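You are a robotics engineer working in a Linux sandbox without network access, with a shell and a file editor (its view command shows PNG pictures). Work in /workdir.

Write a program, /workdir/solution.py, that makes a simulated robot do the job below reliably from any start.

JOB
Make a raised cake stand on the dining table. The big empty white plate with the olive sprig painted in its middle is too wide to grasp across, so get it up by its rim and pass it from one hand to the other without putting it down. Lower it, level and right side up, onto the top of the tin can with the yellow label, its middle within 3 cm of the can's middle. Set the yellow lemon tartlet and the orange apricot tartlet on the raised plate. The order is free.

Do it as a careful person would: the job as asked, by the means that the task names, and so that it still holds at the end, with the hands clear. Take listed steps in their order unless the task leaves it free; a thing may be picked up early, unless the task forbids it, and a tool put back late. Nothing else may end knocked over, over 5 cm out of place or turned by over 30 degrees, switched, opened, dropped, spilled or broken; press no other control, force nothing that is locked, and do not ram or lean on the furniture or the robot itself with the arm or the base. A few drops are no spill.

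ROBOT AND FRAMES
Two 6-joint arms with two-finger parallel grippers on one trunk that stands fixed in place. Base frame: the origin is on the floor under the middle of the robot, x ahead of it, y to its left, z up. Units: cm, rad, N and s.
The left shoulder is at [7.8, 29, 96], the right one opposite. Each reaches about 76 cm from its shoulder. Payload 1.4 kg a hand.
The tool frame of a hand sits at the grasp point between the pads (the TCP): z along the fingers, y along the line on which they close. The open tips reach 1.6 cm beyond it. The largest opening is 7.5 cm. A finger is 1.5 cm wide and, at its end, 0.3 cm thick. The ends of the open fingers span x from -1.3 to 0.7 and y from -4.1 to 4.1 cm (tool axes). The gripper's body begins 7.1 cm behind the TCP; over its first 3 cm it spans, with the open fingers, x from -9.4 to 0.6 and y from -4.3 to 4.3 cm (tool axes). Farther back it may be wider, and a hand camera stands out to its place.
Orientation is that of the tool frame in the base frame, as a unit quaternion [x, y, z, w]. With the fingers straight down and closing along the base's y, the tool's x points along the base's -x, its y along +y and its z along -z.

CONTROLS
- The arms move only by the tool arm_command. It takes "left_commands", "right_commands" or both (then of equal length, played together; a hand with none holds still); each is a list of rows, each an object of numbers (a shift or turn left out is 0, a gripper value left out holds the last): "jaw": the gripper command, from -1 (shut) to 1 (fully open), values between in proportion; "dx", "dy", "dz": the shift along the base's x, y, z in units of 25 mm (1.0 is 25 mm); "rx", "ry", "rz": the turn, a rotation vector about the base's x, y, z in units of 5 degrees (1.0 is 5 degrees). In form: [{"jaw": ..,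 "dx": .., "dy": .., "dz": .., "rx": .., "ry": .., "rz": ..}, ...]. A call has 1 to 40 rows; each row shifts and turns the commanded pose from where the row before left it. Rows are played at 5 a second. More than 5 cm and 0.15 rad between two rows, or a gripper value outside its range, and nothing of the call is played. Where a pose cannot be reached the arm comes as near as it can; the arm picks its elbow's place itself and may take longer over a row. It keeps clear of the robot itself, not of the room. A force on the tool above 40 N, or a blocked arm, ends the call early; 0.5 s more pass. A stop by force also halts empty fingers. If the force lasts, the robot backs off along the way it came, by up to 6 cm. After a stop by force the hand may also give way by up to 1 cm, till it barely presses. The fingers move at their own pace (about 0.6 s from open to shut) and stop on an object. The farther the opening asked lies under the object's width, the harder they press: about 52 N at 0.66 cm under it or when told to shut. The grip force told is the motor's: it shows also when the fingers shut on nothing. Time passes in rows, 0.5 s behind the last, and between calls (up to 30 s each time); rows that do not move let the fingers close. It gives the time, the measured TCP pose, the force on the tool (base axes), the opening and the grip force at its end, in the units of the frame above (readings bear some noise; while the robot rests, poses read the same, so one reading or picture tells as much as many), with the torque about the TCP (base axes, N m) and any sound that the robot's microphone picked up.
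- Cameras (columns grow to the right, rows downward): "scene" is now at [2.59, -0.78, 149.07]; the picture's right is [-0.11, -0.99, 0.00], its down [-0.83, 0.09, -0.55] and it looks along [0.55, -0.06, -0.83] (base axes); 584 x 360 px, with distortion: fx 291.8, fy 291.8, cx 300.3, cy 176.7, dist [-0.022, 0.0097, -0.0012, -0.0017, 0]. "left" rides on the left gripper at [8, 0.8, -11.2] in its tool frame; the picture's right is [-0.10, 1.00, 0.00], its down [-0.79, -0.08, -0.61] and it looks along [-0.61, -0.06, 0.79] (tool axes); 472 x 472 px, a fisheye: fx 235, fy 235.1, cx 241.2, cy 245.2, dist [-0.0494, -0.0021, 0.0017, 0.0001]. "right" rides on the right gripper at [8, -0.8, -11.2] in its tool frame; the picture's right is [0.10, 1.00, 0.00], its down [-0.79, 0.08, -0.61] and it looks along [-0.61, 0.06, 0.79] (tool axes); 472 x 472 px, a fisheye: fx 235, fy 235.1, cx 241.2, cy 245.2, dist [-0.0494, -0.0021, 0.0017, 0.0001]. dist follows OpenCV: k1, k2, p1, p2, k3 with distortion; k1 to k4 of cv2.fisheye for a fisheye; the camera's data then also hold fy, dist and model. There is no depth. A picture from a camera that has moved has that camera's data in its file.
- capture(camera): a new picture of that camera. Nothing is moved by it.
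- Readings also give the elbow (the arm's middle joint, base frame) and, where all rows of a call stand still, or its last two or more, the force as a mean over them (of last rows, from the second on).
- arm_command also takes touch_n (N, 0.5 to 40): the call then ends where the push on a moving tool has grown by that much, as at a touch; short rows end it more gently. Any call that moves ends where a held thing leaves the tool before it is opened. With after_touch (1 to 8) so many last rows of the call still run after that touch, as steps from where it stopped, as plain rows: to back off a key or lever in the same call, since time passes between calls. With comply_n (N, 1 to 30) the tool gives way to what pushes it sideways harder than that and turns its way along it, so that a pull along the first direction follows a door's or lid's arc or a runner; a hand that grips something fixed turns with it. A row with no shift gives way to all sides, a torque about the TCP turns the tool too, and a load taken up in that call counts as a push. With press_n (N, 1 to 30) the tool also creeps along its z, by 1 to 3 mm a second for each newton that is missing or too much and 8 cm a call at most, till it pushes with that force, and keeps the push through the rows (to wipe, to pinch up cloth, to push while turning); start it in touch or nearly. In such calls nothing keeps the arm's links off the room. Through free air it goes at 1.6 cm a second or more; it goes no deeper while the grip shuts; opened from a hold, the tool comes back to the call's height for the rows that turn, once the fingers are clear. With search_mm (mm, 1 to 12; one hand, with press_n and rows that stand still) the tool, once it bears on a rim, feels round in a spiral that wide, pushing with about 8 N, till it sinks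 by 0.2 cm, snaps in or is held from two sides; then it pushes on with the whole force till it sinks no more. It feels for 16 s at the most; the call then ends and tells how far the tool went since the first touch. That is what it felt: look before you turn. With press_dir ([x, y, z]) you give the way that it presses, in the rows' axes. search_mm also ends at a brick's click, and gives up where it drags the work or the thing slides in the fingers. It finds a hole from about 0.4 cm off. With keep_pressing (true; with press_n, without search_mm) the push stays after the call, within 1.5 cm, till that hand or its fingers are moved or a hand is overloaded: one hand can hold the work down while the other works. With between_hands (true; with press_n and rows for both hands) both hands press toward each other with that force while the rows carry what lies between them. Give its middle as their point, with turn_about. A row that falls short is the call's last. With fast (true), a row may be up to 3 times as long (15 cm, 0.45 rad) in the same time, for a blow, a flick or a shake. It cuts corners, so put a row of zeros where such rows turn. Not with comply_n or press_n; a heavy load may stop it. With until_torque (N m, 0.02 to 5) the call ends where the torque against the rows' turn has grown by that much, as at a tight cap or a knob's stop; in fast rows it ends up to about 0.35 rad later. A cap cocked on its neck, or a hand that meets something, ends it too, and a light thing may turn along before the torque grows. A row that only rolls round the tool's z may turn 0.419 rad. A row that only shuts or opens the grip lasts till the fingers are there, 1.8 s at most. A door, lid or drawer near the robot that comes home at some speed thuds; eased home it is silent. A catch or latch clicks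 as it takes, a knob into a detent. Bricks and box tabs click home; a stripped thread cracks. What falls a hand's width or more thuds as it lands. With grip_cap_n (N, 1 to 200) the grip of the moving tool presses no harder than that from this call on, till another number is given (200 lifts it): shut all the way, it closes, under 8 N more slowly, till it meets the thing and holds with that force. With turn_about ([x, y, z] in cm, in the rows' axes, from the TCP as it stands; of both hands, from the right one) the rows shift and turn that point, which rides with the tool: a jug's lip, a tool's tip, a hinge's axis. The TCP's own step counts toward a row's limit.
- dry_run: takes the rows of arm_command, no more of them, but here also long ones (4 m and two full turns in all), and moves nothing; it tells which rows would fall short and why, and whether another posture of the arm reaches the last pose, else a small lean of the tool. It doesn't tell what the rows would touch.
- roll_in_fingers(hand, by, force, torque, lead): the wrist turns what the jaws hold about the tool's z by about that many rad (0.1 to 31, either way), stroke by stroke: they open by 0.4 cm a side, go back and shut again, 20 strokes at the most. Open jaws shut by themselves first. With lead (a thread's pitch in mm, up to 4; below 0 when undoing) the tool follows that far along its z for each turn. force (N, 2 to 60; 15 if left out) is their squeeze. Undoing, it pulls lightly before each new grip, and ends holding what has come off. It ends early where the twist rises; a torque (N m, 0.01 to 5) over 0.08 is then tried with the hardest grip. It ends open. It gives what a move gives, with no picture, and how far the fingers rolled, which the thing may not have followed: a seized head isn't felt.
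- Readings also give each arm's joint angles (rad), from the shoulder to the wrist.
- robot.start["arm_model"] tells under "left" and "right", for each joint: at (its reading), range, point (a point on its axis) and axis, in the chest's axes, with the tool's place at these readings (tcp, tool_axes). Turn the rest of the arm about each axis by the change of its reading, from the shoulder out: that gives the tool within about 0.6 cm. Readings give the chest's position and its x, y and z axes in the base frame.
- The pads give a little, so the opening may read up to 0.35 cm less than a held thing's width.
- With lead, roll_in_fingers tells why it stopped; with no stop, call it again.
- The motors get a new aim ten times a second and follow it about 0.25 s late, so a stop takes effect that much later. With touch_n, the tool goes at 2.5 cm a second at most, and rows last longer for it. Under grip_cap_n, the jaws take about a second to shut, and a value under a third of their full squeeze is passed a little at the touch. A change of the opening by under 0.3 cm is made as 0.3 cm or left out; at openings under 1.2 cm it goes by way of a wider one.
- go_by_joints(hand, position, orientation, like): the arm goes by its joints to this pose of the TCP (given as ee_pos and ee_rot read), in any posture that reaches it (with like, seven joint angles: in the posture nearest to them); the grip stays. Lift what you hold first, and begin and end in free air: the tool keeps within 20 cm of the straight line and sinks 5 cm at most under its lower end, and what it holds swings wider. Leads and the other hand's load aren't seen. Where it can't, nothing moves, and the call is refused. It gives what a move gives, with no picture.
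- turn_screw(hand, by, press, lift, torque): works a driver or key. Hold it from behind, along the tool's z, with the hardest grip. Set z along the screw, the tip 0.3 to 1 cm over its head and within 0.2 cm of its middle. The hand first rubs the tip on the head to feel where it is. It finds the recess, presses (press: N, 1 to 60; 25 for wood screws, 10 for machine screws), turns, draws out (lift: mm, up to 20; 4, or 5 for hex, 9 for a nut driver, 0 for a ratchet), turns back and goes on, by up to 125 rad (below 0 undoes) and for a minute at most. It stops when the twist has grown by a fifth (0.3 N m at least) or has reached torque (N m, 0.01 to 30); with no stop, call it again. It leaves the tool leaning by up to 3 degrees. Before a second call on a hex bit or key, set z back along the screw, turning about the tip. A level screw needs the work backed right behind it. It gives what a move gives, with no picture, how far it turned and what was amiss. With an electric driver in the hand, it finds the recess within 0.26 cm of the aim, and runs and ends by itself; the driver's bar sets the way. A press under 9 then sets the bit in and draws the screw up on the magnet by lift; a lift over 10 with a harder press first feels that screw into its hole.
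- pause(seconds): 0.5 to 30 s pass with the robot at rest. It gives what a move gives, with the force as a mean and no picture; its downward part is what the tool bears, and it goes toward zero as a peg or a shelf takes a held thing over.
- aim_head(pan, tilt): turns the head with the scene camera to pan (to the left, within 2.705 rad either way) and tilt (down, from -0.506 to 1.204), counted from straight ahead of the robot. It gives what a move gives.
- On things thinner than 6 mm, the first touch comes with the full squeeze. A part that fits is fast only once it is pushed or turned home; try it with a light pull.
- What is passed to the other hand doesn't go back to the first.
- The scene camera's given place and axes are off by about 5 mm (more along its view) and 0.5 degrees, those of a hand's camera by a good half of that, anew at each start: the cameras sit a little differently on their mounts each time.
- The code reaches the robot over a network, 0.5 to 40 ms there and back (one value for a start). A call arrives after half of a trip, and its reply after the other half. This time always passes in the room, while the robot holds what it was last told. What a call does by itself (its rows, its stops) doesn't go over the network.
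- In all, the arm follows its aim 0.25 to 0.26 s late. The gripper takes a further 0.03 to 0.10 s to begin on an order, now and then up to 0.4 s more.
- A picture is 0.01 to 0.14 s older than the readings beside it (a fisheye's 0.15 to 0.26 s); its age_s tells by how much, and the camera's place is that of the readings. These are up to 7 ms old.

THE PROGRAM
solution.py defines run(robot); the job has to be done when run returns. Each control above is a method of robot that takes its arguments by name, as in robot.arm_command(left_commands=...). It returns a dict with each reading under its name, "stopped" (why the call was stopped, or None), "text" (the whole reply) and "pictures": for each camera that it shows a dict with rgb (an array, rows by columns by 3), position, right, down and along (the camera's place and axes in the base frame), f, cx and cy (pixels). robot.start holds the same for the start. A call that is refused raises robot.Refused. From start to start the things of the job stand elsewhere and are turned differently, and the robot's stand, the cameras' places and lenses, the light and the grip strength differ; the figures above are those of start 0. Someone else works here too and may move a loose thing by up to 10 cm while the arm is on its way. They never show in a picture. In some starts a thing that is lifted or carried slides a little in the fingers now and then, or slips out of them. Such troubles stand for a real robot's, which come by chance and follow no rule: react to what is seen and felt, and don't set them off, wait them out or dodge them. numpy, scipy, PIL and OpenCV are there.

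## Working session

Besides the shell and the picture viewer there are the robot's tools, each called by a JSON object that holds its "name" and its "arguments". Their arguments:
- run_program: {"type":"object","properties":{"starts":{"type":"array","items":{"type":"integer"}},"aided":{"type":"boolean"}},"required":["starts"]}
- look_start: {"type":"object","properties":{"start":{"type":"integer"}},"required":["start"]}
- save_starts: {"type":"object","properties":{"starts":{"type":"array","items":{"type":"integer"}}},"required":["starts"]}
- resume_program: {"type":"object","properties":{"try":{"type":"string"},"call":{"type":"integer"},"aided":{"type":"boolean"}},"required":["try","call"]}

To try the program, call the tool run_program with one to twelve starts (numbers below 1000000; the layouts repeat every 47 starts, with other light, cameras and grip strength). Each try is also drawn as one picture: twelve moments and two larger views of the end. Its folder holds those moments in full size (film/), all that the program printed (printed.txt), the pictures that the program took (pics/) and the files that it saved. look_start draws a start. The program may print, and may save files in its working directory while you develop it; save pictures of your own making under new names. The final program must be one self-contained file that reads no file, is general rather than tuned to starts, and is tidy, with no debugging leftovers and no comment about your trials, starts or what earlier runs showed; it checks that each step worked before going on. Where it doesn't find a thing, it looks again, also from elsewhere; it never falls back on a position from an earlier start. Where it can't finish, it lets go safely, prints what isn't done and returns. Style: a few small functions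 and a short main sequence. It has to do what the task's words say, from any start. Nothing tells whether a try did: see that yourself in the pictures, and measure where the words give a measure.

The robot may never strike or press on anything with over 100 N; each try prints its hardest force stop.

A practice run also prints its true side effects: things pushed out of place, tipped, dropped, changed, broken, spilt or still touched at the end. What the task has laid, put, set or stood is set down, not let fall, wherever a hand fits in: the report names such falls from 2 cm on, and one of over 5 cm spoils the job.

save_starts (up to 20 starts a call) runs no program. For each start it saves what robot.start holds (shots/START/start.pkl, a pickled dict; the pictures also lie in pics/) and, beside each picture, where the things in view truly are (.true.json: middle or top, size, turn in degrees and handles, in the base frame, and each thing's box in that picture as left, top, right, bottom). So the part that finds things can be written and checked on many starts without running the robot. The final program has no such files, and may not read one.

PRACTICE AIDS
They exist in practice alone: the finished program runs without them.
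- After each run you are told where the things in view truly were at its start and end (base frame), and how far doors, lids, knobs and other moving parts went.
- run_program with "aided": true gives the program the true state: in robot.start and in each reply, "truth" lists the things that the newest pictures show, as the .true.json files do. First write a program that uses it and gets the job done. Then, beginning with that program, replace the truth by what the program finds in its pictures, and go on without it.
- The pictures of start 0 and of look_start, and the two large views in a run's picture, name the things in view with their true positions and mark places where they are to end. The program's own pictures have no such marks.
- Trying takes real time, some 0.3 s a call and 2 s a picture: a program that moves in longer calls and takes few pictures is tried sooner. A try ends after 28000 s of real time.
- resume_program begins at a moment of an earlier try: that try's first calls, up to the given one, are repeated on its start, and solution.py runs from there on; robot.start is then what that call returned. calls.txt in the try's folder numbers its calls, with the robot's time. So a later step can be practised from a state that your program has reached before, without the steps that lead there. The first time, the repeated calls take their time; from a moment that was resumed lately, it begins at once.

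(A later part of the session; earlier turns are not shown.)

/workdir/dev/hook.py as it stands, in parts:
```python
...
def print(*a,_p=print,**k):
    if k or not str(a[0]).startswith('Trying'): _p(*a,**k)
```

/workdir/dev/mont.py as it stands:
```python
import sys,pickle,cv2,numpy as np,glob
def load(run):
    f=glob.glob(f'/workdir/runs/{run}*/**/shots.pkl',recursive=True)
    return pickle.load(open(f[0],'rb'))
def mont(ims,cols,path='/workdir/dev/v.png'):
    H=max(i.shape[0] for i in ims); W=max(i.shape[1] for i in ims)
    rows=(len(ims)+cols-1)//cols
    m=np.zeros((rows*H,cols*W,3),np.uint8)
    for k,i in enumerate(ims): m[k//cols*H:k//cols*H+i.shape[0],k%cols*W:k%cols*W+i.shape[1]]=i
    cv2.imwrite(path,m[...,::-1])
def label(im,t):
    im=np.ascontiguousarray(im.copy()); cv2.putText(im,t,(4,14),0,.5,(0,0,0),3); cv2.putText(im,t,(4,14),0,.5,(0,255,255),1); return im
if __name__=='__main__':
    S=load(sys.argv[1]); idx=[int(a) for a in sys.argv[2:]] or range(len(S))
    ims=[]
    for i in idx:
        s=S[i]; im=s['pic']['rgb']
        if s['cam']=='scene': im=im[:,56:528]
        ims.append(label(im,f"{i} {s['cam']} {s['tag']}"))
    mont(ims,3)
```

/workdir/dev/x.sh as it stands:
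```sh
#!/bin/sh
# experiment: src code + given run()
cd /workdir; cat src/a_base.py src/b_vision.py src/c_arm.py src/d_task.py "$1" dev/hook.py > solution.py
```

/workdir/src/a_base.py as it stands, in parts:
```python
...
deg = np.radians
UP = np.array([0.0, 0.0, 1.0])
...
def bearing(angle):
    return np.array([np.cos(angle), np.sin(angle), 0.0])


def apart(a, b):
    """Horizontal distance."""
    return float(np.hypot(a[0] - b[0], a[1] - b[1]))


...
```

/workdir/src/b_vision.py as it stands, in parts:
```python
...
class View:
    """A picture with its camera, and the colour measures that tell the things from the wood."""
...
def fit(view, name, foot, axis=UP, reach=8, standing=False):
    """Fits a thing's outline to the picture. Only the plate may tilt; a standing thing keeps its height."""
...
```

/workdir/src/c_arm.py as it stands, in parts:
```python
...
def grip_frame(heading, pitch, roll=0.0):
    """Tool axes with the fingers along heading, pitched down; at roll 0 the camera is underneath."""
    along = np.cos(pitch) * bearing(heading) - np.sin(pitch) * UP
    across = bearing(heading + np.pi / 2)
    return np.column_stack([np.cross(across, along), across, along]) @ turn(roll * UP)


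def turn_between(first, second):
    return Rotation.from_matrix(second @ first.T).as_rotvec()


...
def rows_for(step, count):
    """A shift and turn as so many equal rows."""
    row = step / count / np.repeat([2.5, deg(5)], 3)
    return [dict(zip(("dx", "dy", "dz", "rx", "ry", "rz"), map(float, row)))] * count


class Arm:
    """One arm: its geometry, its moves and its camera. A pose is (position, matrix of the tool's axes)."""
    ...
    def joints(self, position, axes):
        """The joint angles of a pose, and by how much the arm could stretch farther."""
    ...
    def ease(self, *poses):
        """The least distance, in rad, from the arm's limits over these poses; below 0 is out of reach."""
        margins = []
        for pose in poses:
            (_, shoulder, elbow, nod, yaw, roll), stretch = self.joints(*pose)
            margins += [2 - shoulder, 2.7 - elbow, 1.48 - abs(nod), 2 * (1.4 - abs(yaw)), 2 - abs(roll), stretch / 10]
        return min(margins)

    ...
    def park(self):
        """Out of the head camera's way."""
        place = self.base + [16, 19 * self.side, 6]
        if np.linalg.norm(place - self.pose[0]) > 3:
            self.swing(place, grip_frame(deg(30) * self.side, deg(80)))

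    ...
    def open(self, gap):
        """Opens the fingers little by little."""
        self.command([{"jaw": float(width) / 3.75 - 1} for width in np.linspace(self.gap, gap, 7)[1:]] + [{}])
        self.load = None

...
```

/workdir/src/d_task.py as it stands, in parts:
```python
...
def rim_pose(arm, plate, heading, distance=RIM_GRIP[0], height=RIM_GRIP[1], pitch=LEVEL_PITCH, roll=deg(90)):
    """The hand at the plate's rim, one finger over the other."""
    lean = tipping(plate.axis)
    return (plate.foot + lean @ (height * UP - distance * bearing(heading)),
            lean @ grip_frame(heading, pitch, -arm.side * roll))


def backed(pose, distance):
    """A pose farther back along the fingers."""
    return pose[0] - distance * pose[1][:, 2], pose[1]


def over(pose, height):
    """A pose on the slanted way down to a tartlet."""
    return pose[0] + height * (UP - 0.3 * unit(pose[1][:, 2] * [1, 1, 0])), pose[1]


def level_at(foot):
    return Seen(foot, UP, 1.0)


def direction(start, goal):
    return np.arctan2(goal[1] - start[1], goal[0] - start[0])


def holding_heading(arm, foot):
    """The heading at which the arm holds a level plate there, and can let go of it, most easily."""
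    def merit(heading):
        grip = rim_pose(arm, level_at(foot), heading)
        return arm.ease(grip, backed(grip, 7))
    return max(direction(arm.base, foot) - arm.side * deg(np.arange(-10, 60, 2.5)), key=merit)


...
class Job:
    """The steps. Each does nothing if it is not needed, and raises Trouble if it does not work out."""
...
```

```bash
cd /workdir && cat > dev/lay.py <<'E'
import json,glob,numpy as np
rows=[]
for n in range(47):
    T={}
    for f in glob.glob(f'/workdir/shots/{n}/pics/*.true.json'):
        for t in json.load(open(f))['things']:
            if 'centre' in t: T[t['name'][:3]]=np.array(t['centre'][:2])
    rows.append(T)
L,R=np.array([6,30]),np.array([6,-30])
if __name__=='__main__':
  for n,T in sorted(enumerate(rows),key=lambda x:-np.linalg.norm(x[1].get('can',L)-L)):
    s=f'{n:2d}'
    for k in ('din','can','lem','apr'):
        s+=f' | {k[0]}'+(' %3.0f %3.0f L%2.0f R%2.0f'%(*T[k],np.linalg.norm(T[k]-L),np.linalg.norm(T[k]-R)) if k in T else ' -'*8)
    print(s)
E
python3 dev/lay.py
```

```text
12 | d  54 -33 L79 R48 | c  80 -12 L85 R76 | l  50  12 L47 R60 | a  72  10 L69 R77
28 | d  55 -41 L86 R50 | c  75 -15 L83 R71 | l  49   3 L51 R55 | a  76  11 L72 R81
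17 | d  53 -37 L82 R47 | c  77 -10 L82 R74 | l  50  24 L44 R70 | a  62  24 L57 R78
40 | d  56 -32 L80 R50 | c  78  -9 L82 R75 | l  51   5 L51 R57 | a  75  19 L70 R85
26 | d  55 -25 L74 R49 | c  73 -16 L81 R69 | l  50   3 L52 R55 | a  63  18 L59 R75
30 | d  59 -38 L86 R54 | c  72 -16 L81 R68 | l  49   8 L49 R58 | a  62   2 L63 R65
46 | d  55 -27 L75 R49 | c  75 -10 L80 R72 | l  50  17 L46 R65 | a  65  12 L61 R72
14 | d  63 -38 L88 R57 | c  72 -12 L79 R69 | l  51   5 L52 R58 | a  72  24 L67 R85
24 | d  55 -26 L75 R49 | c  80   7 L78 R83 | l  58  22 L52 R74 | a  64  31 L58 R84
36 | d  52 -37 L82 R47 | c  72  -9 L77 R70 | l  47  -0 L51 R51 | a  63  26 L57 R80
 7 | d  54 -24 L72 R48 | c  75  -4 L77 R74 | l  55  27 L49 R75 | a  71  17 L66 R80
21 | d  58 -35 L83 R52 | c  72  -8 L76 R69 | l  48   7 L47 R56 | a  68  11 L65 R74
 3 | d  54 -35 L81 R48 | c  76   4 L75 R78 | l  62   9 L60 R68 | a  71  19 L66 R81
11 | d  54 -24 L72 R48 | c  76   4 L74 R78 | l  54  26 L48 R73 | a  64   5 L63 R68
41 | d  49 -40 L82 R44 | c  67 -13 L74 R63 | l  50  16 L46 R64 | a  68  23 L63 R82
 1 | d  53 -36 L82 R48 | c  74   2 L74 R75 | l  53  -3 L58 R54 | a  60  19 L55 R73
45 | d  48 -47 L87 R45 | c  72  -3 L73 R71 | l  49   6 L49 R57 | a  67  22 L61 R80
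33 | d  56 -38 L84 R51 | c  73   1 L73 R73 | l  53  10 L51 R62 | a  75  12 L72 R81
38 | d  50 -38 L81 R44 | c  67  -8 L72 R65 | l  49  22 L44 R67 | a  67  19 L62 R78
34 | d  54 -29 L76 R48 | c  72   2 L72 R74 | l  48  19 L43 R65 | a  56  18 L51 R69
 0 | d  52 -35 L80 R46 | c  62 -13 L71 R59 | l  47  20 L42 R65 | a  71  23 L65 R84
 9 | d  53 -37 L82 R47 | c  60 -16 L71 R56 | l  64   2 L64 R66 | a  62  11 L60 R70
13 | d  58 -44 L91 R54 | c  61 -14 L70 R58 | l  48   5 L48 R55 | a  58  12 L55 R67
16 | d  60 -29 L80 R54 | c  69  -2 L70 R69 | l  55  24 L50 R73 | a  71  12 L67 R77
32 | d  49 -31 L74 R43 | c  72   6 L70 R75 | l  60  13 L57 R69 | a  55  30 L49 R77
 2 | d  54 -33 L79 R49 | c  64  -7 L69 R63 | l  49   5 L50 R55 | a  71  18 L66 R81
42 | d  54 -41 L86 R49 | c  68   0 L69 R70 | l  52  11 L50 R62 | a  58  24 L53 R75
22 | d  50 -36 L79 R44 | c  68  -1 L69 R68 | l  62  16 L58 R72 | a  50  30 L44 R74
43 | d  52 -28 L74 R46 | c  66  -4 L69 R65 | l  53  -0 L56 R56 | a  60  21 L55 R75
 6 | d  62 -16 L73 R58 | c  71  10 L68 R76 | l  40  11 L39 R54 | a  45  26 L39 R69
31 | d  34   1 L40 R42 | c  56 -15 L67 R52 | l  60  26 L54 R78 | a  59   4 L59 R63
18 | d  60 -33 L83 R55 | c  66   2 L66 R68 | l  52   5 L52 R58 | a  72  21 L67 R84
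44 | d  53 -32 L78 R47 | c  67   7 L65 R72 | l  49  18 L45 R65 | a  66  24 L60 R81
 8 | d  53 -37 L82 R48 | c  59  -7 L65 R58 | l  60  20 L55 R74 | a  68  18 L64 R78
 4 | d  46 -31 L73 R40 | c  67   8 L65 R72 | l  46  21 L41 R65 | a  57  15 L53 R68
19 | d  32  -1 L41 R39 | c  63   2 L64 R65 | l  54  13 L51 R65 | a  73   9 L70 R78
37 | d  54 -31 L78 R48 | c  61   0 L62 R62 | l  51  17 L47 R65 | a  73  19 L68 R83
25 | d  54 -32 L79 R48 | c  58  -4 L62 R58 | l  52  10 L50 R61 | a  69  15 L65 R77
23 | d  53 -33 L78 R47 | c  59   1 L61 R62 | l  48   6 L48 R55 | a  68  27 L63 R85
27 | d  57 -39 L86 R52 | c  60   6 L59 R65 | l  60  23 L54 R75 | a  80  12 L77 R85
39 | d  62 -26 L79 R56 | c  58   6 L58 R64 | l  51  20 L47 R67 | a  64  18 L60 R76
29 | d  60 -23 L76 R54 | c  56   2 L57 R60 | l  66   7 L64 R70 | a  59  28 L53 R79
15 | d  54 -31 L78 R48 | c  55   1 L57 R58 | l  58  25 L53 R76 | a  73  18 L68 R82
20 | d  54 -26 L74 R49 | c  54   1 L57 R57 | l  60  22 L55 R75 | a  74  16 L69 R82
10 | d  62 -17 L73 R57 | c  59  12 L56 R68 | l  60  26 L54 R78 | a  72  21 L66 R83
 5 | d  54 -29 L76 R48 | c  57   6 L56 R62 | l  48  24 L43 R69 | a  56  25 L51 R75
35 | d  49 -34 L77 R43 | c  51  -2 L55 R53 | l  59  12 L56 R68 | a  70  23 L64 R83
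```

```bash
cd /workdir && cat runs/018_start3/printed.txt | cut -c1-900 | head -40; echo ----; cat runs/017_start3/printed.txt | cut -c1-700 | head -20; echo; grep -v "fit " runs/016_start3/log.txt | cut -c1-150 | sed -n 60,92p; sed -n 74,80p runs/016_start3/calls.txt | cut -c1-300
```

```text
None | clock: 126.0 left_ee_pos: [40.09, 18.35, 105.38] left_ee_rot: [0.26, 0.885, -0.108, 0.37] left_wrist_force: [1.7, -0.2, 1.8] left_ft_torque: [0.01, -0.03, 0.06] left_finger_gap: 3.86 left_grip_force:  ... right joints allow a turn about the tool's z of: [0.175, -2.269] chest position: [-0.0, 0.01, 96.01] chest axes: [[1.0, 0.0, -0.0001], [0.0, 1.0, 0.0], [0.0001, 0.0, 1.0]] head pan, tilt: [0.0, 0.949]
----
STOP stopped in row 11 (right hand): the held thing left the tool; the commanded pose is now the measured one
clock: 127.1 left_ee_pos: [40.11, 18.39, 105.35] left_ee_rot: [0.259, 0.886, -0.108, 0.37] left_wrist_force: [0.5, 0.3, -0.2] left_ft_torque: [0.01, 0 ... : [[1.0, 0.0, 0.0], [0.0, 1.0, 0.0], [0.0, 0.0, 1.0]]
head pan, tilt: [0.0, 0.949]
heard: crash
stopped in row 11 (right hand): the held thing left the tool; the commanded pose is now the measured one
           t=127.1 r p=[ 44.69 -29.19  94.34] hpr=[40.64  0.2  86.16] F=[0.6, -0.9, 0.0] T=[0.03, 0.08, 0.01] gap=0.0 grip=37.5 q=[-25.  32.   0. 142. -83.  25.  86.] stopped in row 11 (right hand): the held thing left the tool; the commanded pose is now the measured one
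{'stopped': None, 'text': "right hand would fall short: row 1 (row 1: the arm would meet the robot's body; short by 3.4 cm and 0.07 rad; no clear posture reaches the last pose from here; it does with the tool turned by [-0.262, 0.454, -0.035] rad about the base axes)", 'right hand would fall short': "row 1 (row 1: the arm would meet the robot's body; short by 3.4 cm and 0.07 rad; no clear posture reaches the last pose from here; it does with the tool turned by [-0.262, 0.454, -0.035] rad about the base axes)", 'truth': [{'name': 'dinner plate', 'centre': [-1666.0, -334.3, -6000.1], 'size': [25.0, 23.8, 1.8], 'yaw': 103.0, 'tilt': 95, 'foot_top_z': [-6015.4, -5984.7]}, {'name': 'can of fruit'
{'stopped': None, 'text': 'every row is in reach', 'every row is in reach': '', 'truth': [{'name': 'dinner plate', 'centre': [-1666.0, -334.3, -6000.1], 'size': [25.0, 23.8, 1.8], 'yaw': 103.0, 'tilt': 95, 'foot_top_z': [-6015.4, -5984.7]}, {'name': 'can of fruit', 'centre': [76.2, 4.2, 82.2], 'size': [8.5, 8.5, 11.5], 'yaw': 69.0, 'tilt': 0, 'foot_top_z': [76.5, 88.0]}, {'name': 'lemon tartlet', 'centre': [60.0, -20.7, 78.6], 'size': [4.6, 4.6, 3.2], 'yaw': 77.0, 'tilt': 73, 'foot_top_z': [75.5, 81.8]}, {'name': 'apricot tartlet', 'centre': [40.7, 18.6, 102.9], 'size': [4.6, 4.6, 4.6], 'yaw': 102.0, 'tilt': 3, 'foot_top_z': [100.5, 105.4]}], 'pictures': {}}

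      on plate ['lemon'] [0.38, 0.02, 0.01]
#58 carry:579<serve:745 PIC22 scene
#59 carry:586<serve:745 t95 r [ 42.6 -38.6  93.9] [20  6 83] F[-2  1 -4] g0.45 54N 
#60 carry:587<serve:745 PIC23 scene [din [ 53.5 -36.   93.3] 5] [lem [ 57.3 -34.6  94.1] 5]
#61 carry:586<serve:745 t97 r [ 43.2 -38.8  93.5] [28  1 87] F[-2  1 -2] g0.46 54N 
#62 carry:587<serve:745 PIC24 scene [din [ 53.3 -34.2  93.3] 1] [lem [ 56.9 -32.4  94.2] 1]
#63 spot_tartlet:691<pick_tartlet:707 PIC25 scene
#64 pick_tartlet:710<serve:746 t102 l [63.6 19.2 98.8] [-11  46   0] F[-2  1  0] g7.48 0N 
#65 pick_tartlet:712<serve:746 t104 l [66.1 19.  91.8] [-10  45   0] F[0 0 1] g7.48 0N 
#66 pick_tartlet:712<serve:746 t106 l [65.9 19.1 91.1] [-10  46   0] F[-6  0  1] g7.48 0N 
#67 pick_tartlet:713<serve:746 PIC26 left [din [ 53.3 -34.2  93.2] 1] [lem [ 56.9 -32.4  94.1] 1]
#68 pick_tartlet:712<serve:746 t108 l [69.5 19.5 86.6] [-10  46   0] F[-11   1   0] g7.48 0N 
#69 pick_tartlet:713<serve:746 PIC27 left
#70 pick_tartlet:718<serve:746 t110 l [71.1 20.6 81.5] [-10  47   0] F[-10   1   1] g7.48 0N 
#71 pick_tartlet:718<serve:746 t111 l [71.5 20.5 81.7] [-11  46  -1] F[0 0 1] g7.48 0N 
#72 pick_tartlet:719<serve:746 t116 l [71.5 20.5 81.7] [-11  46   0] F[-5  0  1] g3.86 3N 
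#73 pick_tartlet:723<serve:746 t119 l [66.2 21.6 96.6] [-10  48   0] F[ 0  0 -2] g3.86 3N 
#74 place_tartlet:729<serve:747 t123 l [ 40.1  18.3 105.4] [-33  45   0] F[4 0 1] g3.86 3N 
#75 carry:579<place_tartlet:730 PIC28 scene [din [ 53.3 -34.2  93.1] 1] [lem [ 56.9 -32.4  93.9] 1] [apr [ 40.7  18.6 100.6] 3]
#76 carry:586<place_tartlet:730 t126 r [ 44.7 -28.9  93.5] [42  1 88] F[-1  0 -5] g0.52 54N 
#77 carry:587<place_tartlet:730 PIC29 scene [din [ 53.3 -21.9  92.8] 2] [lem [ 56.4 -19.3  93.6] 2]
#78 carry:586<place_tartlet:730 t128 r [ 45.8 -22.3  93.8] [49  1 88] F[-2  0 -5] g0.91 55N 
#79 carry:587<place_tartlet:730 PIC30 scene [din [ 51.7 -15.8  86.7] 37] [lem [ 56.9 -10.   82.7] 34]
!!!! TROUBLE the plate is not to be seen in the right hand
#80 place_tartlet:729<serve:747 t130 l [ 39.9  18.4 105. ] [-33  45   0] F[0 1 0] g3.86 3N stopped in row 1 (right hand): the held thing left the tool
!!!! TROUBLE the left arm stopped in row 1 (right hand): the held thing left the tool; the commanded pose is now the measured one
#81 withdraw:756<clear_hands:768 t132 r [ 46.1 -22.4  94.9] [49 -1 86] F[0 0 2] g5.0 0N 
#82 withdraw:758<clear_hands:768 t135 r [ 41.1 -28.4  94. ] [48  1 90] F[ 4 -1  1] g5.0 0N 
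#83 withdraw:760<clear_hands:768 t137 r [ 39.  -30.6 104.3] [48 -1 85] F[ 2  0 -4] g5.0 0N 
#84 withdraw:762<clear_hands:768 t144 r [ 22.1 -49.  102.2] [-25  80   5] F[2 0 0] g5.0 0N 
#85 search:530<lift_plate:630 PIC31 scene [din [ 48.3 -18.9  76.5] 0] [lem [58.5 -8.4 77. ] 73] [apr [ 40.4  18.7 100.3] 2]
#86 scoop:598<lift_plate:634 t147 r [ 37.9 -40.9  93.4] [74 39 86] F[-5  5  0] g3.0 0N 
#87 scoop:599<lift_plate:634 PIC32 right
74 123.0 s arm_command
75 123.0 s capture
76 126.0 s arm_command
77 126.1 s capture
78 128.3 s arm_command
79 128.3 s capture
80 129.5 s arm_command
```

```bash
cd /workdir && grep -v "fit " runs/016_start4/log.txt | cut -c1-150 | sed -n 1,24p; python3 - <<'E'
import pickle,numpy as np
s=pickle.load(open('/workdir/shots/0/start.pkl','rb'))
print([k for k in s])
for j in s['arm_model']['right']['joints'] if 'joints' in s['arm_model']['right'] else s['arm_model']['right']: print(j)
E
```

```text
#1  t4 l [ 22.1  49.  101.9] [31 80  1] F[2 1 1] g7.49 0N 
#2  t6 r [ 22. -49. 102.] [-31  81  -1] F[ 2 -1  2] g7.49 0N 
#4 search:530<lift_plate:630 PIC0 scene [din [ 45.5 -30.9  76.5] 0] [can [66.9  8.1 76.5] 0] [lem [45.8 20.9 76.5] 0] [apr [56.6 15.4 76.5] 0]
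#5 scoop:598<lift_plate:634 t11 r [ 29.3 -41.2  89.9] [29 24 86] F[0 0 2] g3.02 0N 
#6 scoop:599<lift_plate:634 PIC1 right
#7 scoop:601<lift_plate:634 t13 r [ 30.2 -40.7  84.2] [29 23 86] F[-1  0  3] g3.02 0N 
#8 scoop:601<lift_plate:634 t14 r [ 30.2 -40.7  84.2] [29 23 86] F[-1 -1  2] g3.02 0N 
#9 scoop:602<lift_plate:634 PIC2 right
#10 scoop:601<lift_plate:634 t14 r [ 30.2 -40.7  84.2] [29 23 86] F[-1 -1  3] g3.02 0N 
#11 scoop:601<lift_plate:634 t15 r [ 30.2 -40.7  84.2] [29 23 86] F[-1 -1  2] g3.02 0N 
#12 scoop:602<lift_plate:634 PIC3 right
#13 scoop:606<lift_plate:634 t16 r [ 30.2 -40.6  84.1] [29 23 87] F[-1  0  1] g3.02 0N 
#14 scoop:606<lift_plate:634 t17 r [ 30.2 -40.6  84.1] [29 23 87] F[-1  0  2] g3.02 0N 
#15 scoop:607<lift_plate:634 t18 r [ 30.2 -40.6  84.1] [29 23 87] F[-1  0  2] g3.02 0N 
#16 scoop:608<lift_plate:634 t19 r [ 30.3 -40.6  84. ] [29 23 87] F[0 0 2] g3.02 0N 
#17 scoop:612<lift_plate:634 PIC4 right
#18 pinch:591<lift_plate:635 t20 r [ 30.3 -40.5  84. ] [29 23 86] F[0 0 2] g0.0 38N 
!!!! TROUBLE the right hand missed the rim
#19 withdraw:756<clear_hands:768 t23 r [ 30.3 -40.5  84. ] [29 23 86] F[ 0 -1  0] g4.99 0N 
#20 withdraw:758<clear_hands:768 t26 r [ 23.9 -43.8  87.2] [29 22 86] F[1 2 1] g4.99 0N 
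#21 withdraw:760<clear_hands:768 t28 r [ 21.6 -45.3  96.7] [30 22 87] F[-1  1 -2] g4.99 0N 
#22 withdraw:762<clear_hands:768 t32 r [ 21.6 -48.9 101.7] [-29  81   0] F[ 0 -1 -2] g4.99 0N 
#23 search:530<lift_plate:630 PIC5 scene
#24 scoop:598<lift_plate:634 t36 r [ 29.4 -41.3  90.2] [29 25 86] F[ 0 -1  2] g3.0 0N 
['stopped', 'text', 'clock', 'left_ee_pos', 'left_ee_rot', 'left_wrist_force', 'left_ft_torque', 'left_finger_gap', 'left_grip_force', 'left_joint angles', 'left_elbow', 'right_ee_pos', 'right_ee_rot', 'right_wrist_force', 'right_ft_torque', 'right_finger_gap', 'right_grip_force', 'right_joint angles', 'right_elbow', 'chest position', 'chest axes', 'head pan, tilt', 'pictures', 'arm_model']
at
range
point
axis
slides
tcp
tool_axes
```

```bash
cd /workdir && cat > dev/off.py <<'E'
import sys; sys.path.insert(0,'/workdir/dev')
from mont import *
exec(''.join(open(f'/workdir/src/{n}.py').read() for n in ('a_base','b_vision','c_arm','d_task')))
np.set_printoptions(precision=1, suppress=True, linewidth=200)
_r={'chest position':[0,0,96]}
Lf,Rt=Arm(None,'left',_r),Arm(None,'right',_r)
E
cat > dev/t9.py <<'E'
from off import *
for z in (82,88,93,95):
  for r in (40,44,48,52,56,60,70,80,85):
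    foot=np.array([6+r,-30,z],float); h=holding_heading(Rt,foot); g=rim_pose(Rt,level_at(foot),h)
    print(z,r,round(np.degrees(h)),round(Rt.ease(g),2),round(Rt.ease(backed(g,7)),2),np.degrees(Rt.joints(*g)[0]).round(), 'p5:',round(Rt.ease(rim_pose(Rt,level_at(foot),h,pitch=deg(5))),2))
for S in [(52,0),(50,-10),(54,-8),(55,-5),(56,-8),(52,-6)]:
    S=np.array([*S,93.5]); h=direction(Lf.base,S)
    print(S,round(apart(S,Rt.base)),round(apart(S,Lf.base)),[(p,round(Lf.ease(*[over((S+3.5*UP,grip_frame(h,deg(p))),k) for k in (0,7)]),2)) for p in (30,34,38,42,46)])
E
cd dev && python3 t9.py
```

```text
82 40 42 0.13 0.13 [-41.  39. 119. -20.  76.  28.] p5: -0.07
82 44 30 0.22 0.23 [-35.  44. 131. -72.  63.  66.] p5: -0.2
82 48 32 0.36 0.31 [-32.  46. 120. -64.  62.  67.] p5: -0.03
82 52 32 0.41 0.43 [-29.  49. 112. -61.  59.  69.] p5: 0.07
82 56 32 0.49 0.55 [-26.  53. 102. -57.  56.  71.] p5: 0.17
82 60 32 0.58 0.62 [-24.  57.  92. -51.  54.  73.] p5: 0.29
82 70 30 0.66 0.72 [-19.  69.  63. -38.  47.  77.] p5: 0.53
82 80 7 0.48 0.5 [ -8.  76.  50. -37.  15.  87.] p5: 0.45
82 85 -10 0.15 0.39 [  0.  85.  28. -25. -10.  92.] p5: 0.14
88 40 25 0.15 0.17 [-39.  22. 146. -66.  62.  67.] p5: -0.19
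88 44 28 0.32 0.27 [-35.  27. 136. -62.  60.  69.] p5: -0.04
88 48 30 0.49 0.39 [-31.  31. 126. -57.  59.  69.] p5: 0.09
88 52 30 0.53 0.53 [-28.  35. 117. -54.  56.  72.] p5: 0.18
88 56 30 0.6 0.65 [-25.  40. 107. -51.  53.  73.] p5: 0.27
88 60 30 0.67 0.71 [-23.  45.  97. -46.  51.  75.] p5: 0.37
88 70 32 0.69 0.75 [-19.  62.  61. -28.  50.  75.] p5: 0.54
88 80 10 0.49 0.51 [ -9.  68.  50. -29.  19.  86.] p5: 0.46
88 85 -10 0.21 0.39 [  0.  76.  33. -21. -10.  92.] p5: 0.24
93 40 25 0.18 0.18 [-39.   4. 145. -47.  62.  67.] p5: 0.12
93 44 28 0.34 0.3 [-35.  12. 135. -47.  60.  69.] p5: 0.21
93 48 28 0.47 0.4 [-30.  18. 127. -48.  56.  72.] p5: 0.25
93 52 30 0.67 0.53 [-28.  25. 116. -43.  56.  72.] p5: 0.36
93 56 30 0.72 0.65 [-25.  31. 107. -41.  53.  73.] p5: 0.43
93 60 30 0.7 0.75 [-23.  37.  97. -38.  51.  75.] p5: 0.51
93 70 32 0.69 0.75 [-19.  56.  60. -21.  50.  75.] p5: 0.54
93 80 7 0.49 0.5 [ -8.  61.  53. -25.  15.  87.] p5: 0.45
93 85 -10 0.21 0.39 [  0.  71.  33. -15. -10.  92.] p5: 0.26
95 40 25 0.21 0.18 [-39.  -2. 143. -39.  62.  67.] p5: 0.13
95 44 28 0.37 0.3 [-35.   7. 134. -41.  60.  69.] p5: 0.3
95 48 28 0.49 0.43 [-30.  14. 126. -42.  56.  72.] p5: 0.35
95 52 28 0.64 0.53 [-27.  20. 118. -42.  53.  74.] p5: 0.4
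95 56 28 0.69 0.66 [-24.  26. 109. -40.  50.  75.] p5: 0.46
95 60 30 0.7 0.75 [-23.  34.  96. -34.  51.  75.] p5: 0.55
95 70 32 0.68 0.75 [-19.  54.  59. -18.  50.  75.] p5: 0.54
95 80 7 0.49 0.5 [ -8.  58.  52. -22.  15.  87.] p5: 0.45
95 85 -10 0.19 0.39 [  0.  69.  31. -12. -10.  92.] p5: 0.26
[52.   0.  93.5] 55 55 [(30, np.float64(1.16)), (34, np.float64(0.99)), (38, np.float64(0.82)), (42, np.float64(0.65)), (46, np.float64(0.48))]
[ 50.  -10.   93.5] 48 59 [(30, np.float64(0.78)), (34, np.float64(0.62)), (38, np.float64(0.45)), (42, np.float64(0.28)), (46, np.float64(0.11))]
[54.  -8.  93.5] 53 61 [(30, np.float64(0.63)), (34, np.float64(0.47)), (38, np.float64(0.3)), (42, np.float64(0.13)), (46, np.float64(-0.04))]
[55.  -5.  93.5] 55 60 [(30, np.float64(0.72)), (34, np.float64(0.55)), (38, np.float64(0.39)), (42, np.float64(0.22)), (46, np.float64(0.05))]
[56.  -8.  93.5] 55 63 [(30, np.float64(0.5)), (34, np.float64(0.33)), (38, np.float64(0.17)), (42, np.float64(-0.0)), (46, np.float64(-0.17))]
[52.  -6.  93.5] 52 58 [(30, np.float64(0.87)), (34, np.float64(0.7)), (38, np.float64(0.54)), (42, np.float64(0.37)), (46, np.float64(0.2))]
```

```bash
cd /workdir && cat > dev/x2.py <<'E'

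def run(robot):
    import re,pickle
    job=Job(robot); job.left.park(); job.right.park(); arm=job.right; out=[]
    for dr in (38,41,44,47):
      for a in (-20,0,45):
        foot=arm.base+dr*bearing(deg(a)); foot[2]=76.5
        for off in (10,20,30,40,50,60,70):
          for dist,hh in ((14.5,2.3),(10,2)):
            pose=rim_pose(arm,level_at(foot),deg(a+off),dist,hh,deg(19),deg(87))
            e=arm.ease(pose)
            if e<-0.05: continue
            p,R=arm.pose
            t=robot.dry_run(right_commands=rows_for(np.append(pose[0]-p,turn_between(R,pose[1])),1))['text']
            out.append((dr,a,off,dist,e,pose,t))
    pickle.dump(out,open('dry.pkl','wb')); print(len(out))
E
dev/x.sh dev/x2.py
```

```text
(no output)
```

{"name": "run_program", "arguments": {"starts": [4], "aided": true}}

```text
start 4: the program ran to its end; ended at 8 s after 125 calls; force stops 0; side effects: none; picture: runs/020_start4/film.png
truly, at the start (base frame, cm): dinner plate middle [45.5, -30.9, 77.4], turned 106.0 degrees; can of fruit middle [66.9, 8.1, 82.2], turned 65.0 degrees; lemon tartlet middle [45.8, 20.9, 78.1], turned -80.0 degrees; apricot tartlet middle [56.6, 15.4, 78.8], turned -53.0 degrees
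truly, at the end (base frame, cm): dinner plate middle [45.5, -30.9, 77.4], turned 106.0 degrees; can of fruit middle [66.9, 8.1, 82.2], turned 65.0 degrees; lemon tartlet middle [45.8, 20.9, 78.1], turned -80.0 degrees; apricot tartlet middle [56.6, 15.4, 78.8], turned -53.0 degrees
123
```

```bash
cd /workdir/dev && cat > t10.py <<'E'
from off import *
import re
for dr,a,off,dist,e,pose,t in pickle.load(open(sorted(glob.glob('/workdir/runs/*/dry.pkl'))[-1],'rb')):
    cam=pose[0]+pose[1]@[8.9,0,-12.4]
    if dist>12 or 'short' in t: print(dr,a,off,dist,'e%.2f'%e,'cam',cam,np.degrees(Rt.joints(*pose)[0]).round().astype(int),'OK' if 'short' not in t else t[t.find('(row')+8:t.find('rad')])
E
python3 t10.py
```

```text
38 -20 20 14.5 e0.06 cam [ 15.3 -34.1  82.4] [-72  47 151 -74  64  42] the arm would meet the robot's body; short by 5.1 cm and 0.314 
38 -20 30 14.5 e0.34 cam [ 14.2 -38.8  82.4] [-73  39 135 -27  70  17] the arm would meet the robot's body; short by 4.8 cm and 0.279 
38 -20 30 10 e0.30 cam [ 18.6 -38.   82.1] [-63  44 138 -56  65  41] the arm would meet the robot's body; short by 5.1 cm and 0.279 
38 -20 40 14.5 e0.33 cam [ 13.9 -43.7  82.4] [-72  43 115  14  71  -9] the arm would meet the robot's body; short by 3.6 cm and 0.209 
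38 -20 40 10 e0.36 cam [ 18.1 -42.1  82.1] [-63  43 122 -17  70  17] the arm would meet the robot's body; short by 4.8 cm and 0.262 
38 -20 50 14.5 e0.40 cam [ 14.4 -48.5  82.4] [-70  53  93  46  69 -31] OK
38 -20 60 14.5 e0.23 cam [ 15.8 -53.1  82.4] [-67  64  71  72  65 -46] OK
38 0 20 14.5 e0.06 cam [ 16.2 -30.7  82.4] [-52  47 151 -74  64  42] the arm would meet the robot's body; short by 5.5 cm and 0.262 
38 0 30 14.5 e0.34 cam [ 16.7 -35.5  82.4] [-53  39 135 -27  70  17] the arm would meet the robot's body; short by 5.2 cm and 0.244 
38 0 40 14.5 e0.33 cam [ 18.1 -40.1  82.4] [-52  43 115  14  71  -9] the arm would meet the robot's body; short by 4.7 cm and 0.209 
38 0 50 14.5 e0.40 cam [ 20.2 -44.5  82.4] [-50  53  93  46  69 -31] OK
38 0 60 14.5 e0.23 cam [ 23.1 -48.4  82.4] [-47  64  71  72  65 -46] OK
38 45 20 14.5 e0.06 cam [ 13.7 -23.3  82.4] [ -7  47 151 -74  64  42] the arm would meet the robot's body; short by 19.7 cm and 0.611 
38 45 30 14.5 e0.34 cam [ 17.5 -26.3  82.4] [ -8  39 135 -27  70  17] the arm would meet the robot's body; short by 6.5 cm and 0.209 
38 45 30 10 e0.30 cam [ 18.6 -22.   82.1] [  2  44 137 -56  65  41] the arm would meet the robot's body; short by 6.9 cm and 0.192 
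38 45 40 14.5 e0.33 cam [ 21.7 -28.6  82.4] [ -7  43 115  14  71  -9] OK
38 45 50 14.5 e0.40 cam [ 26.3 -30.2  82.4] [ -5  53  93  46  69 -31] OK
38 45 60 14.5 e0.23 cam [ 31.1 -30.9  82.4] [ -2  64  71  72  65 -46] OK
41 -20 20 14.5 e0.06 cam [ 18.2 -35.1  82.4] [-66  49 148 -81  59  51] the arm would meet the robot's body; short by 5.0 cm and 0.314 
41 -20 30 14.5 e0.37 cam [ 17.  -39.8  82.4] [-68  41 134 -40  68  31] the arm would meet the robot's body; short by 5.0 cm and 0.279 
41 -20 40 14.5 e0.33 cam [ 16.7 -44.7  82.4] [-68  44 114   2  71   4] the arm would meet the robot's body; short by 1.5 cm and 0.087 
41 -20 50 14.5 e0.35 cam [ 17.2 -49.5  82.4] [-66  53  90  40  70 -21] OK
41 -20 60 14.5 e0.26 cam [ 18.6 -54.2  82.4] [-64  66  65  70  67 -40] OK
41 0 20 14.5 e0.06 cam [ 19.2 -30.7  82.4] [-45  49 148 -81  59  51] the arm would meet the robot's body; short by 0.8 cm and 0.035 
41 0 30 14.5 e0.37 cam [ 19.7 -35.5  82.4] [-48  41 134 -40  68  31] OK
41 0 40 14.5 e0.33 cam [ 21.1 -40.1  82.4] [-48  44 114   2  71   4] OK
41 0 50 14.5 e0.35 cam [ 23.2 -44.5  82.4] [-46  53  90  40  70 -21] OK
41 0 60 14.5 e0.26 cam [ 26.1 -48.4  82.4] [-44  66  65  70  67 -40] OK
41 45 20 14.5 e0.06 cam [ 15.8 -21.1  82.4] [  0  49 148 -81  59  51] the arm would meet the robot's body; short by 7.2 cm and 0.209 
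41 45 30 14.5 e0.37 cam [ 19.6 -24.2  82.4] [ -3  41 134 -40  68  31] OK
41 45 40 14.5 e0.33 cam [ 23.8 -26.5  82.4] [ -3  44 114   2  71   4] OK
41 45 50 14.5 e0.35 cam [ 28.4 -28.   82.4] [ -1  53  90  40  70 -21] OK
41 45 60 14.5 e0.26 cam [ 33.2 -28.8  82.4] [  1  66  65  70  67 -40] OK
44 -20 20 14.5 e0.05 cam [ 21.  -36.2  82.4] [-60  49 144 -82  55  58] the arm would meet the robot's body; short by 1.0 cm and 0.052 
44 -20 20 10 e0.01 cam [ 25.5 -36.2  82.1] [-51  51 138 -84  47  65] the arm would meet the robot's body; short by 1.3 cm and 0.07 
44 -20 30 14.5 e0.42 cam [ 19.8 -40.9  82.4] [-63  43 131 -48  65  40] OK
44 -20 40 14.5 e0.36 cam [ 19.5 -45.7  82.4] [-64  45 112  -8  70  16] OK
44 -20 50 14.5 e0.33 cam [ 20.1 -50.5  82.4] [-63  54  87  33  71 -11] OK
44 -20 60 14.5 e0.28 cam [ 21.4 -55.2  82.4] [-61  68  58  69  68 -33] OK
44 0 20 14.5 e0.05 cam [ 22.2 -30.7  82.4] [-40  49 144 -82  55  58] the arm would meet the robot's body; short by 0.7 cm and 0.035 
44 0 30 14.5 e0.42 cam [ 22.7 -35.5  82.4] [-43  43 131 -48  65  40] OK
44 0 40 14.5 e0.36 cam [ 24.1 -40.1  82.4] [-44  45 112  -8  70  16] OK
44 0 50 14.5 e0.33 cam [ 26.2 -44.5  82.4] [-43  54  87  33  71 -11] OK
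44 0 60 14.5 e0.28 cam [ 29.1 -48.4  82.4] [-41  68  58  69  68 -33] OK
44 45 20 14.5 e0.05 cam [ 17.9 -19.   82.4] [  5  49 144 -82  55  58] the arm would meet the robot's body; short by 7.1 cm and 0.209 
44 45 30 14.5 e0.42 cam [ 21.7 -22.1  82.4] [  2  43 131 -48  65  40] OK
44 45 40 14.5 e0.36 cam [ 26.  -24.4  82.4] [  1  45 112  -8  70  16] OK
44 45 50 14.5 e0.33 cam [ 30.6 -25.9  82.4] [  2  54  87  33  71 -11] OK
44 45 60 14.5 e0.28 cam [ 35.4 -26.7  82.4] [  4  68  58  69  68 -33] OK
47 -20 20 14.5 e0.08 cam [ 23.8 -37.2  82.4] [-56  49 139 -80  51  62] the arm would meet the robot's body; short by 0.9 cm and 0.052 
47 -20 30 14.5 e0.50 cam [ 22.6 -41.9  82.4] [-59  45 126 -51  62  46] OK
47 -20 40 14.5 e0.40 cam [ 22.3 -46.7  82.4] [-60  47 108 -15  69  25] OK
47 -20 50 14.5 e0.32 cam [ 22.9 -51.6  82.4] [-60  56  83  27  71  -3] OK
47 -20 60 14.5 e0.30 cam [ 24.2 -56.2  82.4] [-58  71  50  67  69 -27] OK
47 0 20 14.5 e0.08 cam [ 25.2 -30.7  82.4] [-36  49 139 -80  51  62] OK
47 0 30 14.5 e0.50 cam [ 25.7 -35.5  82.4] [-39  45 126 -51  62  46] OK
47 0 40 14.5 e0.40 cam [ 27.1 -40.1  82.4] [-40  47 108 -15  69  25] OK
47 0 50 14.5 e0.32 cam [ 29.2 -44.5  82.4] [-40  56  83  27  71  -3] OK
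47 0 60 14.5 e0.30 cam [ 32.1 -48.4  82.4] [-38  71  50  67  69 -27] OK
47 45 20 14.5 e0.08 cam [ 20.  -16.9  82.4] [  9  49 139 -80  51  62] OK
47 45 30 14.5 e0.50 cam [ 23.8 -19.9  82.4] [  6  45 126 -51  62  46] OK
47 45 40 14.5 e0.40 cam [ 28.1 -22.3  82.4] [  5  47 108 -15  69  25] OK
47 45 50 14.5 e0.32 cam [ 32.7 -23.8  82.4] [ 5 56 83 27 71 -3] OK
47 45 60 14.5 e0.30 cam [ 37.5 -24.5  82.4] [  7  71  50  67  69 -27] OK
```

```bash
cd /workdir && for s in 1 2 3 5 6 7 8; do echo == $s; sed -n '/#5 /,/carry/p' runs/016_start$s/log.txt | grep -v PIC | cut -c1-110 | sed 's/<lift_plate:[0-9]*//' | head -20; done
```

```text
== 1
#5 scoop:598 t12 r [ 37.4 -49.4  89.8] [41 24 88] F[0 2 2] g2.97 0N 
      fit plate [ 53.7 -36.2  76.4] ax[ 1.9 -0.3] q0.97
#7 scoop:601 t14 r [ 41.5 -47.7  81.9] [41 24 88] F[-1 -1  2] g2.97 0N 
#8 scoop:601 t15 r [ 41.5 -47.1  81.8] [42 24 89] F[ 0 -1  1] g2.97 0N 
      fit plate [ 53.8 -36.2  76.3] ax[1.9 0. ] q1.00
#10 scoop:601 t17 r [ 42.6 -46.   79.7] [42 24 89] F[-1  2  2] g2.97 0N 
      fit plate [ 53.9 -36.3  76.4] ax[2.1 0.2] q0.80
#12 scoop:606 t19 r [ 44.8 -44.   79.2] [43 24 89] F[ 1 -3  0] g2.97 0N 
#13 scoop:606 t20 r [ 45.  -44.2  79.3] [42 25 89] F[ 2 -2 -1] g2.97 0N 
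#14 scoop:607 t21 r [ 45.2 -44.4  79.2] [41 25 88] F[-2  2  3] g2.97 0N 
#15 scoop:608 t23 r [ 46.8 -43.5  78.6] [40 24 87] F[-2 -2  5] g2.94 0N 
      fit plate [ 54.  -36.2  76.2] ax[2.  0.3] q0.82
#17 pinch:591 t25 r [ 46.8 -43.   79. ] [42 21 88] F[ 0 -2  2] g0.39 51N 
#18 lift_plate:637 t29 r [ 46.6 -41.9  81.8] [41 18 93] F[ 0  1 -8] g0.32 52N 
== 2
#5 scoop:598 t12 r [ 39.3 -43.   90. ] [34 23 87] F[-1  0  2] g3.02 0N 
      fit plate [ 53.9 -34.3  76. ] ax[0.8 2.7] q0.97
#7 scoop:601 t14 r [ 40.2 -43.3  81.8] [35 24 86] F[-2  4  4] g3.02 0N 
#8 scoop:601 t15 r [ 40.7 -43.7  81.6] [34 25 85] F[0 2 1] g3.02 0N 
      fit plate [ 53.9 -34.1  75.9] ax[0.9 2.9] q0.98
#10 scoop:601 t16 r [ 41.9 -42.8  79.7] [34 26 85] F[ 0 -1  1] g3.02 0N 
#11 scoop:601 t17 r [ 41.7 -42.5  79.5] [34 26 85] F[-1 -1  3] g3.02 0N 
      fit plate [ 53.9 -34.   76.2] ax[1.  2.6] q0.82
#13 scoop:606 t19 r [ 43.8 -40.5  79.4] [35 25 86] F[-2  1  2] g3.02 0N 
#14 scoop:606 t20 r [ 44.1 -40.8  79.5] [34 25 85] F[-2  1  1] g3.02 0N 
#15 scoop:607 t22 r [ 44.  -40.7  78.7] [35 25 86] F[-4  2  4] g3.01 0N 
#16 scoop:608 t24 r [ 46.  -40.1  78.8] [34 25 85] F[-4 -1  5] g3.01 0N 
      fit plate [ 54.2 -33.4  76.4] ax[0.3 2.4] q0.74
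#18 pinch:591 t25 r [ 46.5 -40.   79.6] [35 22 85] F[-1 -1  3] g0.42 58N 
#19 lift_plate:637 t29 r [ 45.8 -38.2  82.1] [34 19 90] F[ 1 -2 -8] g0.37 58N 
== 3
#5 scoop:598 t12 r [ 37.5 -46.4  89.8] [36 24 87] F[-1  4  1] g3.02 0N 
      fit plate [ 53.4 -33.3  75.9] ax[1.4 0.4] q0.97
#7 scoop:601 t14 r [ 40.3 -43.2  81.6] [36 23 87] F[-2  2  2] g3.02 0N 
#8 scoop:601 t16 r [ 40.1 -42.9  81.2] [37 24 88] F[-2  2  1] g3.02 0N 
      fit plate [ 53.5 -33.3  75.7] ax[1.8 0.7] q0.99
#10 scoop:601 t17 r [ 41.6 -42.3  79.3] [36 25 87] F[-1 -1  2] g3.02 0N 
#11 scoop:601 t18 r [ 41.5 -42.   79.1] [36 25 87] F[-1 -1  2] g3.02 0N 
      fit plate [ 53.5 -33.4  75.6] ax[2.1 0.7] q0.88
#13 scoop:606 t20 r [ 43.8 -40.5  78.9] [36 25 88] F[ 0 -1  2] g3.02 0N 
#14 scoop:607 t21 r [ 43.5 -40.3  77.7] [36 25 88] F[-1  0  1] g3.02 0N 
#15 scoop:608 t23 r [ 43.8 -40.3  77.6] [36 25 94] F[-19  -6   8] g3.04 1N 
      fit plate [ 53.6 -33.3  75.5] ax[2.2 1.6] q0.78
#17 pinch:591 t25 r [ 45.8 -39.1  78.3] [37 24 88] F[-3 -1  4] g0.36 54N 
#18 lift_plate:637 t29 r [ 46.1 -38.6  81.8] [35 17 93] F[ 2 -1 -9] g0.31 54N 
== 5
#5 scoop:598 t11 r [ 38.9 -41.5  89.2] [37 24 87] F[-1  0  1] g3.01 0N 
      fit plate [ 54.2 -28.6  76.8] ax[ 4.  -3.9] q0.96
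#7 scoop:601 t13 r [ 41.7 -39.   82. ] [41 23 93] F[-1 -1  1] g3.01 0N 
      fit plate [ 54.6 -29.2  76.5] ax[ 4.4 -3.6] q1.00
#9 scoop:601 t15 r [ 43.  -38.6  80. ] [41 24 93] F[-3  2  2] g3.01 0N 
#10 scoop:601 t16 r [ 43.2 -38.7  79.8] [41 24 93] F[-2  2  3] g3.01 0N 
      fit plate [ 54.6 -29.4  76.5] ax[ 4.7 -3.6] q0.88
#12 scoop:606 t18 r [ 45.3 -37.2  79.5] [41 24 93] F[-2  1  2] g3.02 0N 
#13 scoop:607 t19 r [ 45.3 -37.   78.6] [41 24 94] F[-4  0  5] g3.01 0N 
#14 scoop:608 t21 r [ 47.4 -36.2  78.5] [40 24 93] F[-6  0  7] g3.01 0N 
      fit plate [ 54.9 -28.9  76.3] ax[ 4.5 -3.1] q0.84
#16 pinch:591 t23 r [ 47.7 -36.1  79.4] [41 21 91] F[-2 -3  3] g0.38 54N 
#17 lift_plate:637 t26 r [ 47.5 -34.8  81.9] [39 19 99] F[ 3 -1 -9] g0.32 54N 
== 6
#5 scoop:598 t12 r [ 50.2 -31.1  90.2] [51 23 87] F[0 0 1] g3.04 0N 
      fit plate [ 61.6 -15.8  77.1] ax[ 0.7 -0.1] q0.97
#7 scoop:601 t14 r [ 51.2 -28.4  82.2] [53 23 89] F[-3  0  1] g3.04 0N 
#8 scoop:601 t15 r [ 51.6 -28.7  82.2] [52 23 88] F[-1  0  2] g3.04 0N 
      fit plate [ 61.7 -15.8  77.1] ax[ 0.7 -0.1] q1.00
#10 scoop:601 t17 r [ 52.4 -27.7  80.1] [52 23 88] F[-3  1  2] g3.04 0N 
      fit plate [ 61.5 -16.1  77.3] ax[0.8 0.4] q0.82
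#12 scoop:610 t18 r [ 53.5 -26.5  79.9] [52 24 87] F[-4  0  1] g3.04 0N 
#13 scoop:611 t21 r [ 55.2 -23.9  79.5] [52 25 88] F[-5  1  3] g3.04 0N 
      fit plate [ 61.7 -15.7  77.3] ax[ 0.7 -0.1] q0.84
#15 pinch:591 t22 r [ 55.8 -23.9  81. ] [52 21 87] F[-1 -1  2] g0.4 59N 
#16 lift_plate:637 t26 r [ 55.4 -22.9  83.3] [52 16 92] F[ 3 -1 -8] g0.37 59N 
== 7
#5 scoop:598 t12 r [ 39.8 -36.9  90.1] [42 24 87] F[-2  0  2] g3.0 0N 
      fit plate [ 53.7 -22.4  75.7] ax[ 3.8 -2.1] q0.97
#7 scoop:601 t14 r [ 41.9 -33.4  81.4] [44 23 92] F[ 0 -1  2] g3.0 0N 
#8 scoop:601 t15 r [ 41.7 -33.6  81. ] [44 24 92] F[0 2 2] g3.0 0N 
      fit plate [ 54.1 -23.   75.5] ax[ 4.1 -1.7] q0.94
#10 scoop:601 t17 r [ 43.2 -33.2  79. ] [44 25 92] F[-2  1  2] g3.0 0N 
      fit plate [ 54.2 -23.   75.5] ax[ 4.5 -1.3] q0.83
#12 scoop:606 t19 r [ 45.5 -31.2  78.8] [44 26 91] F[-2 -1  3] g3.0 0N 
#13 scoop:607 t20 r [ 45.5 -31.2  78.2] [44 25 92] F[-4  1  4] g2.99 0N 
#14 scoop:608 t22 r [ 47.3 -30.3  78.1] [43 25 91] F[-5 -3  5] g2.99 0N 
      fit plate [ 54.4 -22.8  75.3] ax[ 4.5 -1. ] q0.82
#16 pinch:591 t24 r [ 48.  -30.2  79. ] [44 23 91] F[-2 -2  4] g0.36 59N 
#17 lift_plate:637 t27 r [ 47.1 -29.1  81.1] [43 19 96] F[  2  -1 -10] g0.34 59N 
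== 8
#5 scoop:598 t12 r [ 35.3 -45.8  89.5] [26 23 87] F[0 1 2] g3.05 0N 
      fit plate [ 52.9 -37.1  76.2] ax[ 2.7 -0.2] q0.98
#7 scoop:601 t14 r [ 38.2 -44.3  82.1] [27 24 89] F[-1  0  1] g3.05 0N 
#8 scoop:601 t16 r [ 38.2 -44.2  81.7] [27 25 89] F[-2  0  1] g3.05 0N 
      fit plate [ 53.  -36.9  76.2] ax[2.9 0.1] q0.93
#10 scoop:601 t17 r [ 39.7 -43.7  80.1] [26 26 88] F[-1  0  2] g3.05 0N 
#11 scoop:601 t18 r [ 39.8 -43.5  79.8] [27 26 88] F[-2  0  2] g3.05 0N 
      fit plate [ 53.3 -37.   76.2] ax[ 2.8 -0.1] q0.93
#13 scoop:610 t20 r [ 41.6 -42.4  79.2] [27 26 89] F[-3  2  3] g3.05 0N 
#14 scoop:610 t21 r [ 41.9 -42.8  79.2] [27 25 88] F[-2  2  2] g3.05 0N 
#15 scoop:611 t23 r [ 44.4 -41.5  79. ] [26 26 89] F[-5  0  3] g3.05 0N 
      fit plate [ 54.8 -36.1  76.3] ax[2.5 0.2] q0.86
#17 pinch:591 t25 r [ 44.8 -41.5  79.6] [27 24 89] F[-1 -1  2] g0.36 56N 
#18 lift_plate:637 t29 r [ 46.5 -40.3  83.2] [25 17 91] F[ 2 -1 -7] g0.29 56N 
```

```bash
cd /workdir/dev && cat > t11.py <<'E'
from off import *
KEY={'lemon':'lem','apricot':'apr','can':'can','plate':'din'}
def feet(truth): return {t['name'][:3]:np.array(t['centre'])-[0,0,t['size'][2]/2] for t in truth or [] if 'size' in t}
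for f in sorted(sum((glob.glob(f'/workdir/runs/{r}*/shots.pkl') for r in sys.argv[1:]),[])):
    S=pickle.load(open(f,'rb')); out={'lemon':[],'apricot':[]}
    for i,s in enumerate(S):
        if s['cam']!='left' or 'pick' not in s['tag']: continue
        T=feet(s['truth']); v=View(s['pic'])
        for name,seen,a,k in s.get('fits',[])[-1:]:
            if name in out and KEY[name] in T:
                e=fit(v,name,*a,**k)
                r0=np.linalg.norm(T[KEY[name]]+2*UP-v.place); r1=np.linalg.norm(e.foot+2*UP-v.place)
                out[name].append(f'{i}:{r0:.0f}{r1-r0:+.1f}')
    print(f.split('/')[-2][4:],*[f"{k[0]} "+' '.join(v) for k,v in out.items()],sep=' | ')
E
python3 t11.py 015 016; python3 mont.py 016_start8 12 19 25 30 51 11
```

```text
start0 | l 11:22-0.5 12:16-0.6 | a 21:22-0.3 22:16-0.1
start1 | l 11:22-1.8 12:18-1.6 18:23-1.7 19:18-1.4 | a 32:23-1.1 33:18-1.4
start2 | l 11:22-1.3 12:18-0.8 | a 27:22-0.6 28:17-0.2
start3 | l 12:23-1.8 13:18-1.5 51:52+49.3 56:52+48.4 61:52+48.1 66:52+44.4 | a 26:24-1.1 27:18-0.9
start4 | l  | a 
start5 | l 11:22-1.0 12:18-0.6 | a 25:22-0.7 26:17-0.0 31:22-0.3 32:17-0.3
start6 | l 11:23-0.7 12:17-0.5 | a 25:23+0.4 26:17-0.2
start7 | l 11:22-0.5 12:17-0.3 | a 26:23+0.2 27:16+0.2
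start8 | l 11:22-1.5 12:18-1.2 18:22-1.5 19:18-1.3 23:36-1.5 24:23-1.7 25:19-1.6 29:22-1.5 30:18-1.2 50:22-1.7 51:18-1.1 | a 65:22-1.4 66:19-1.1
```

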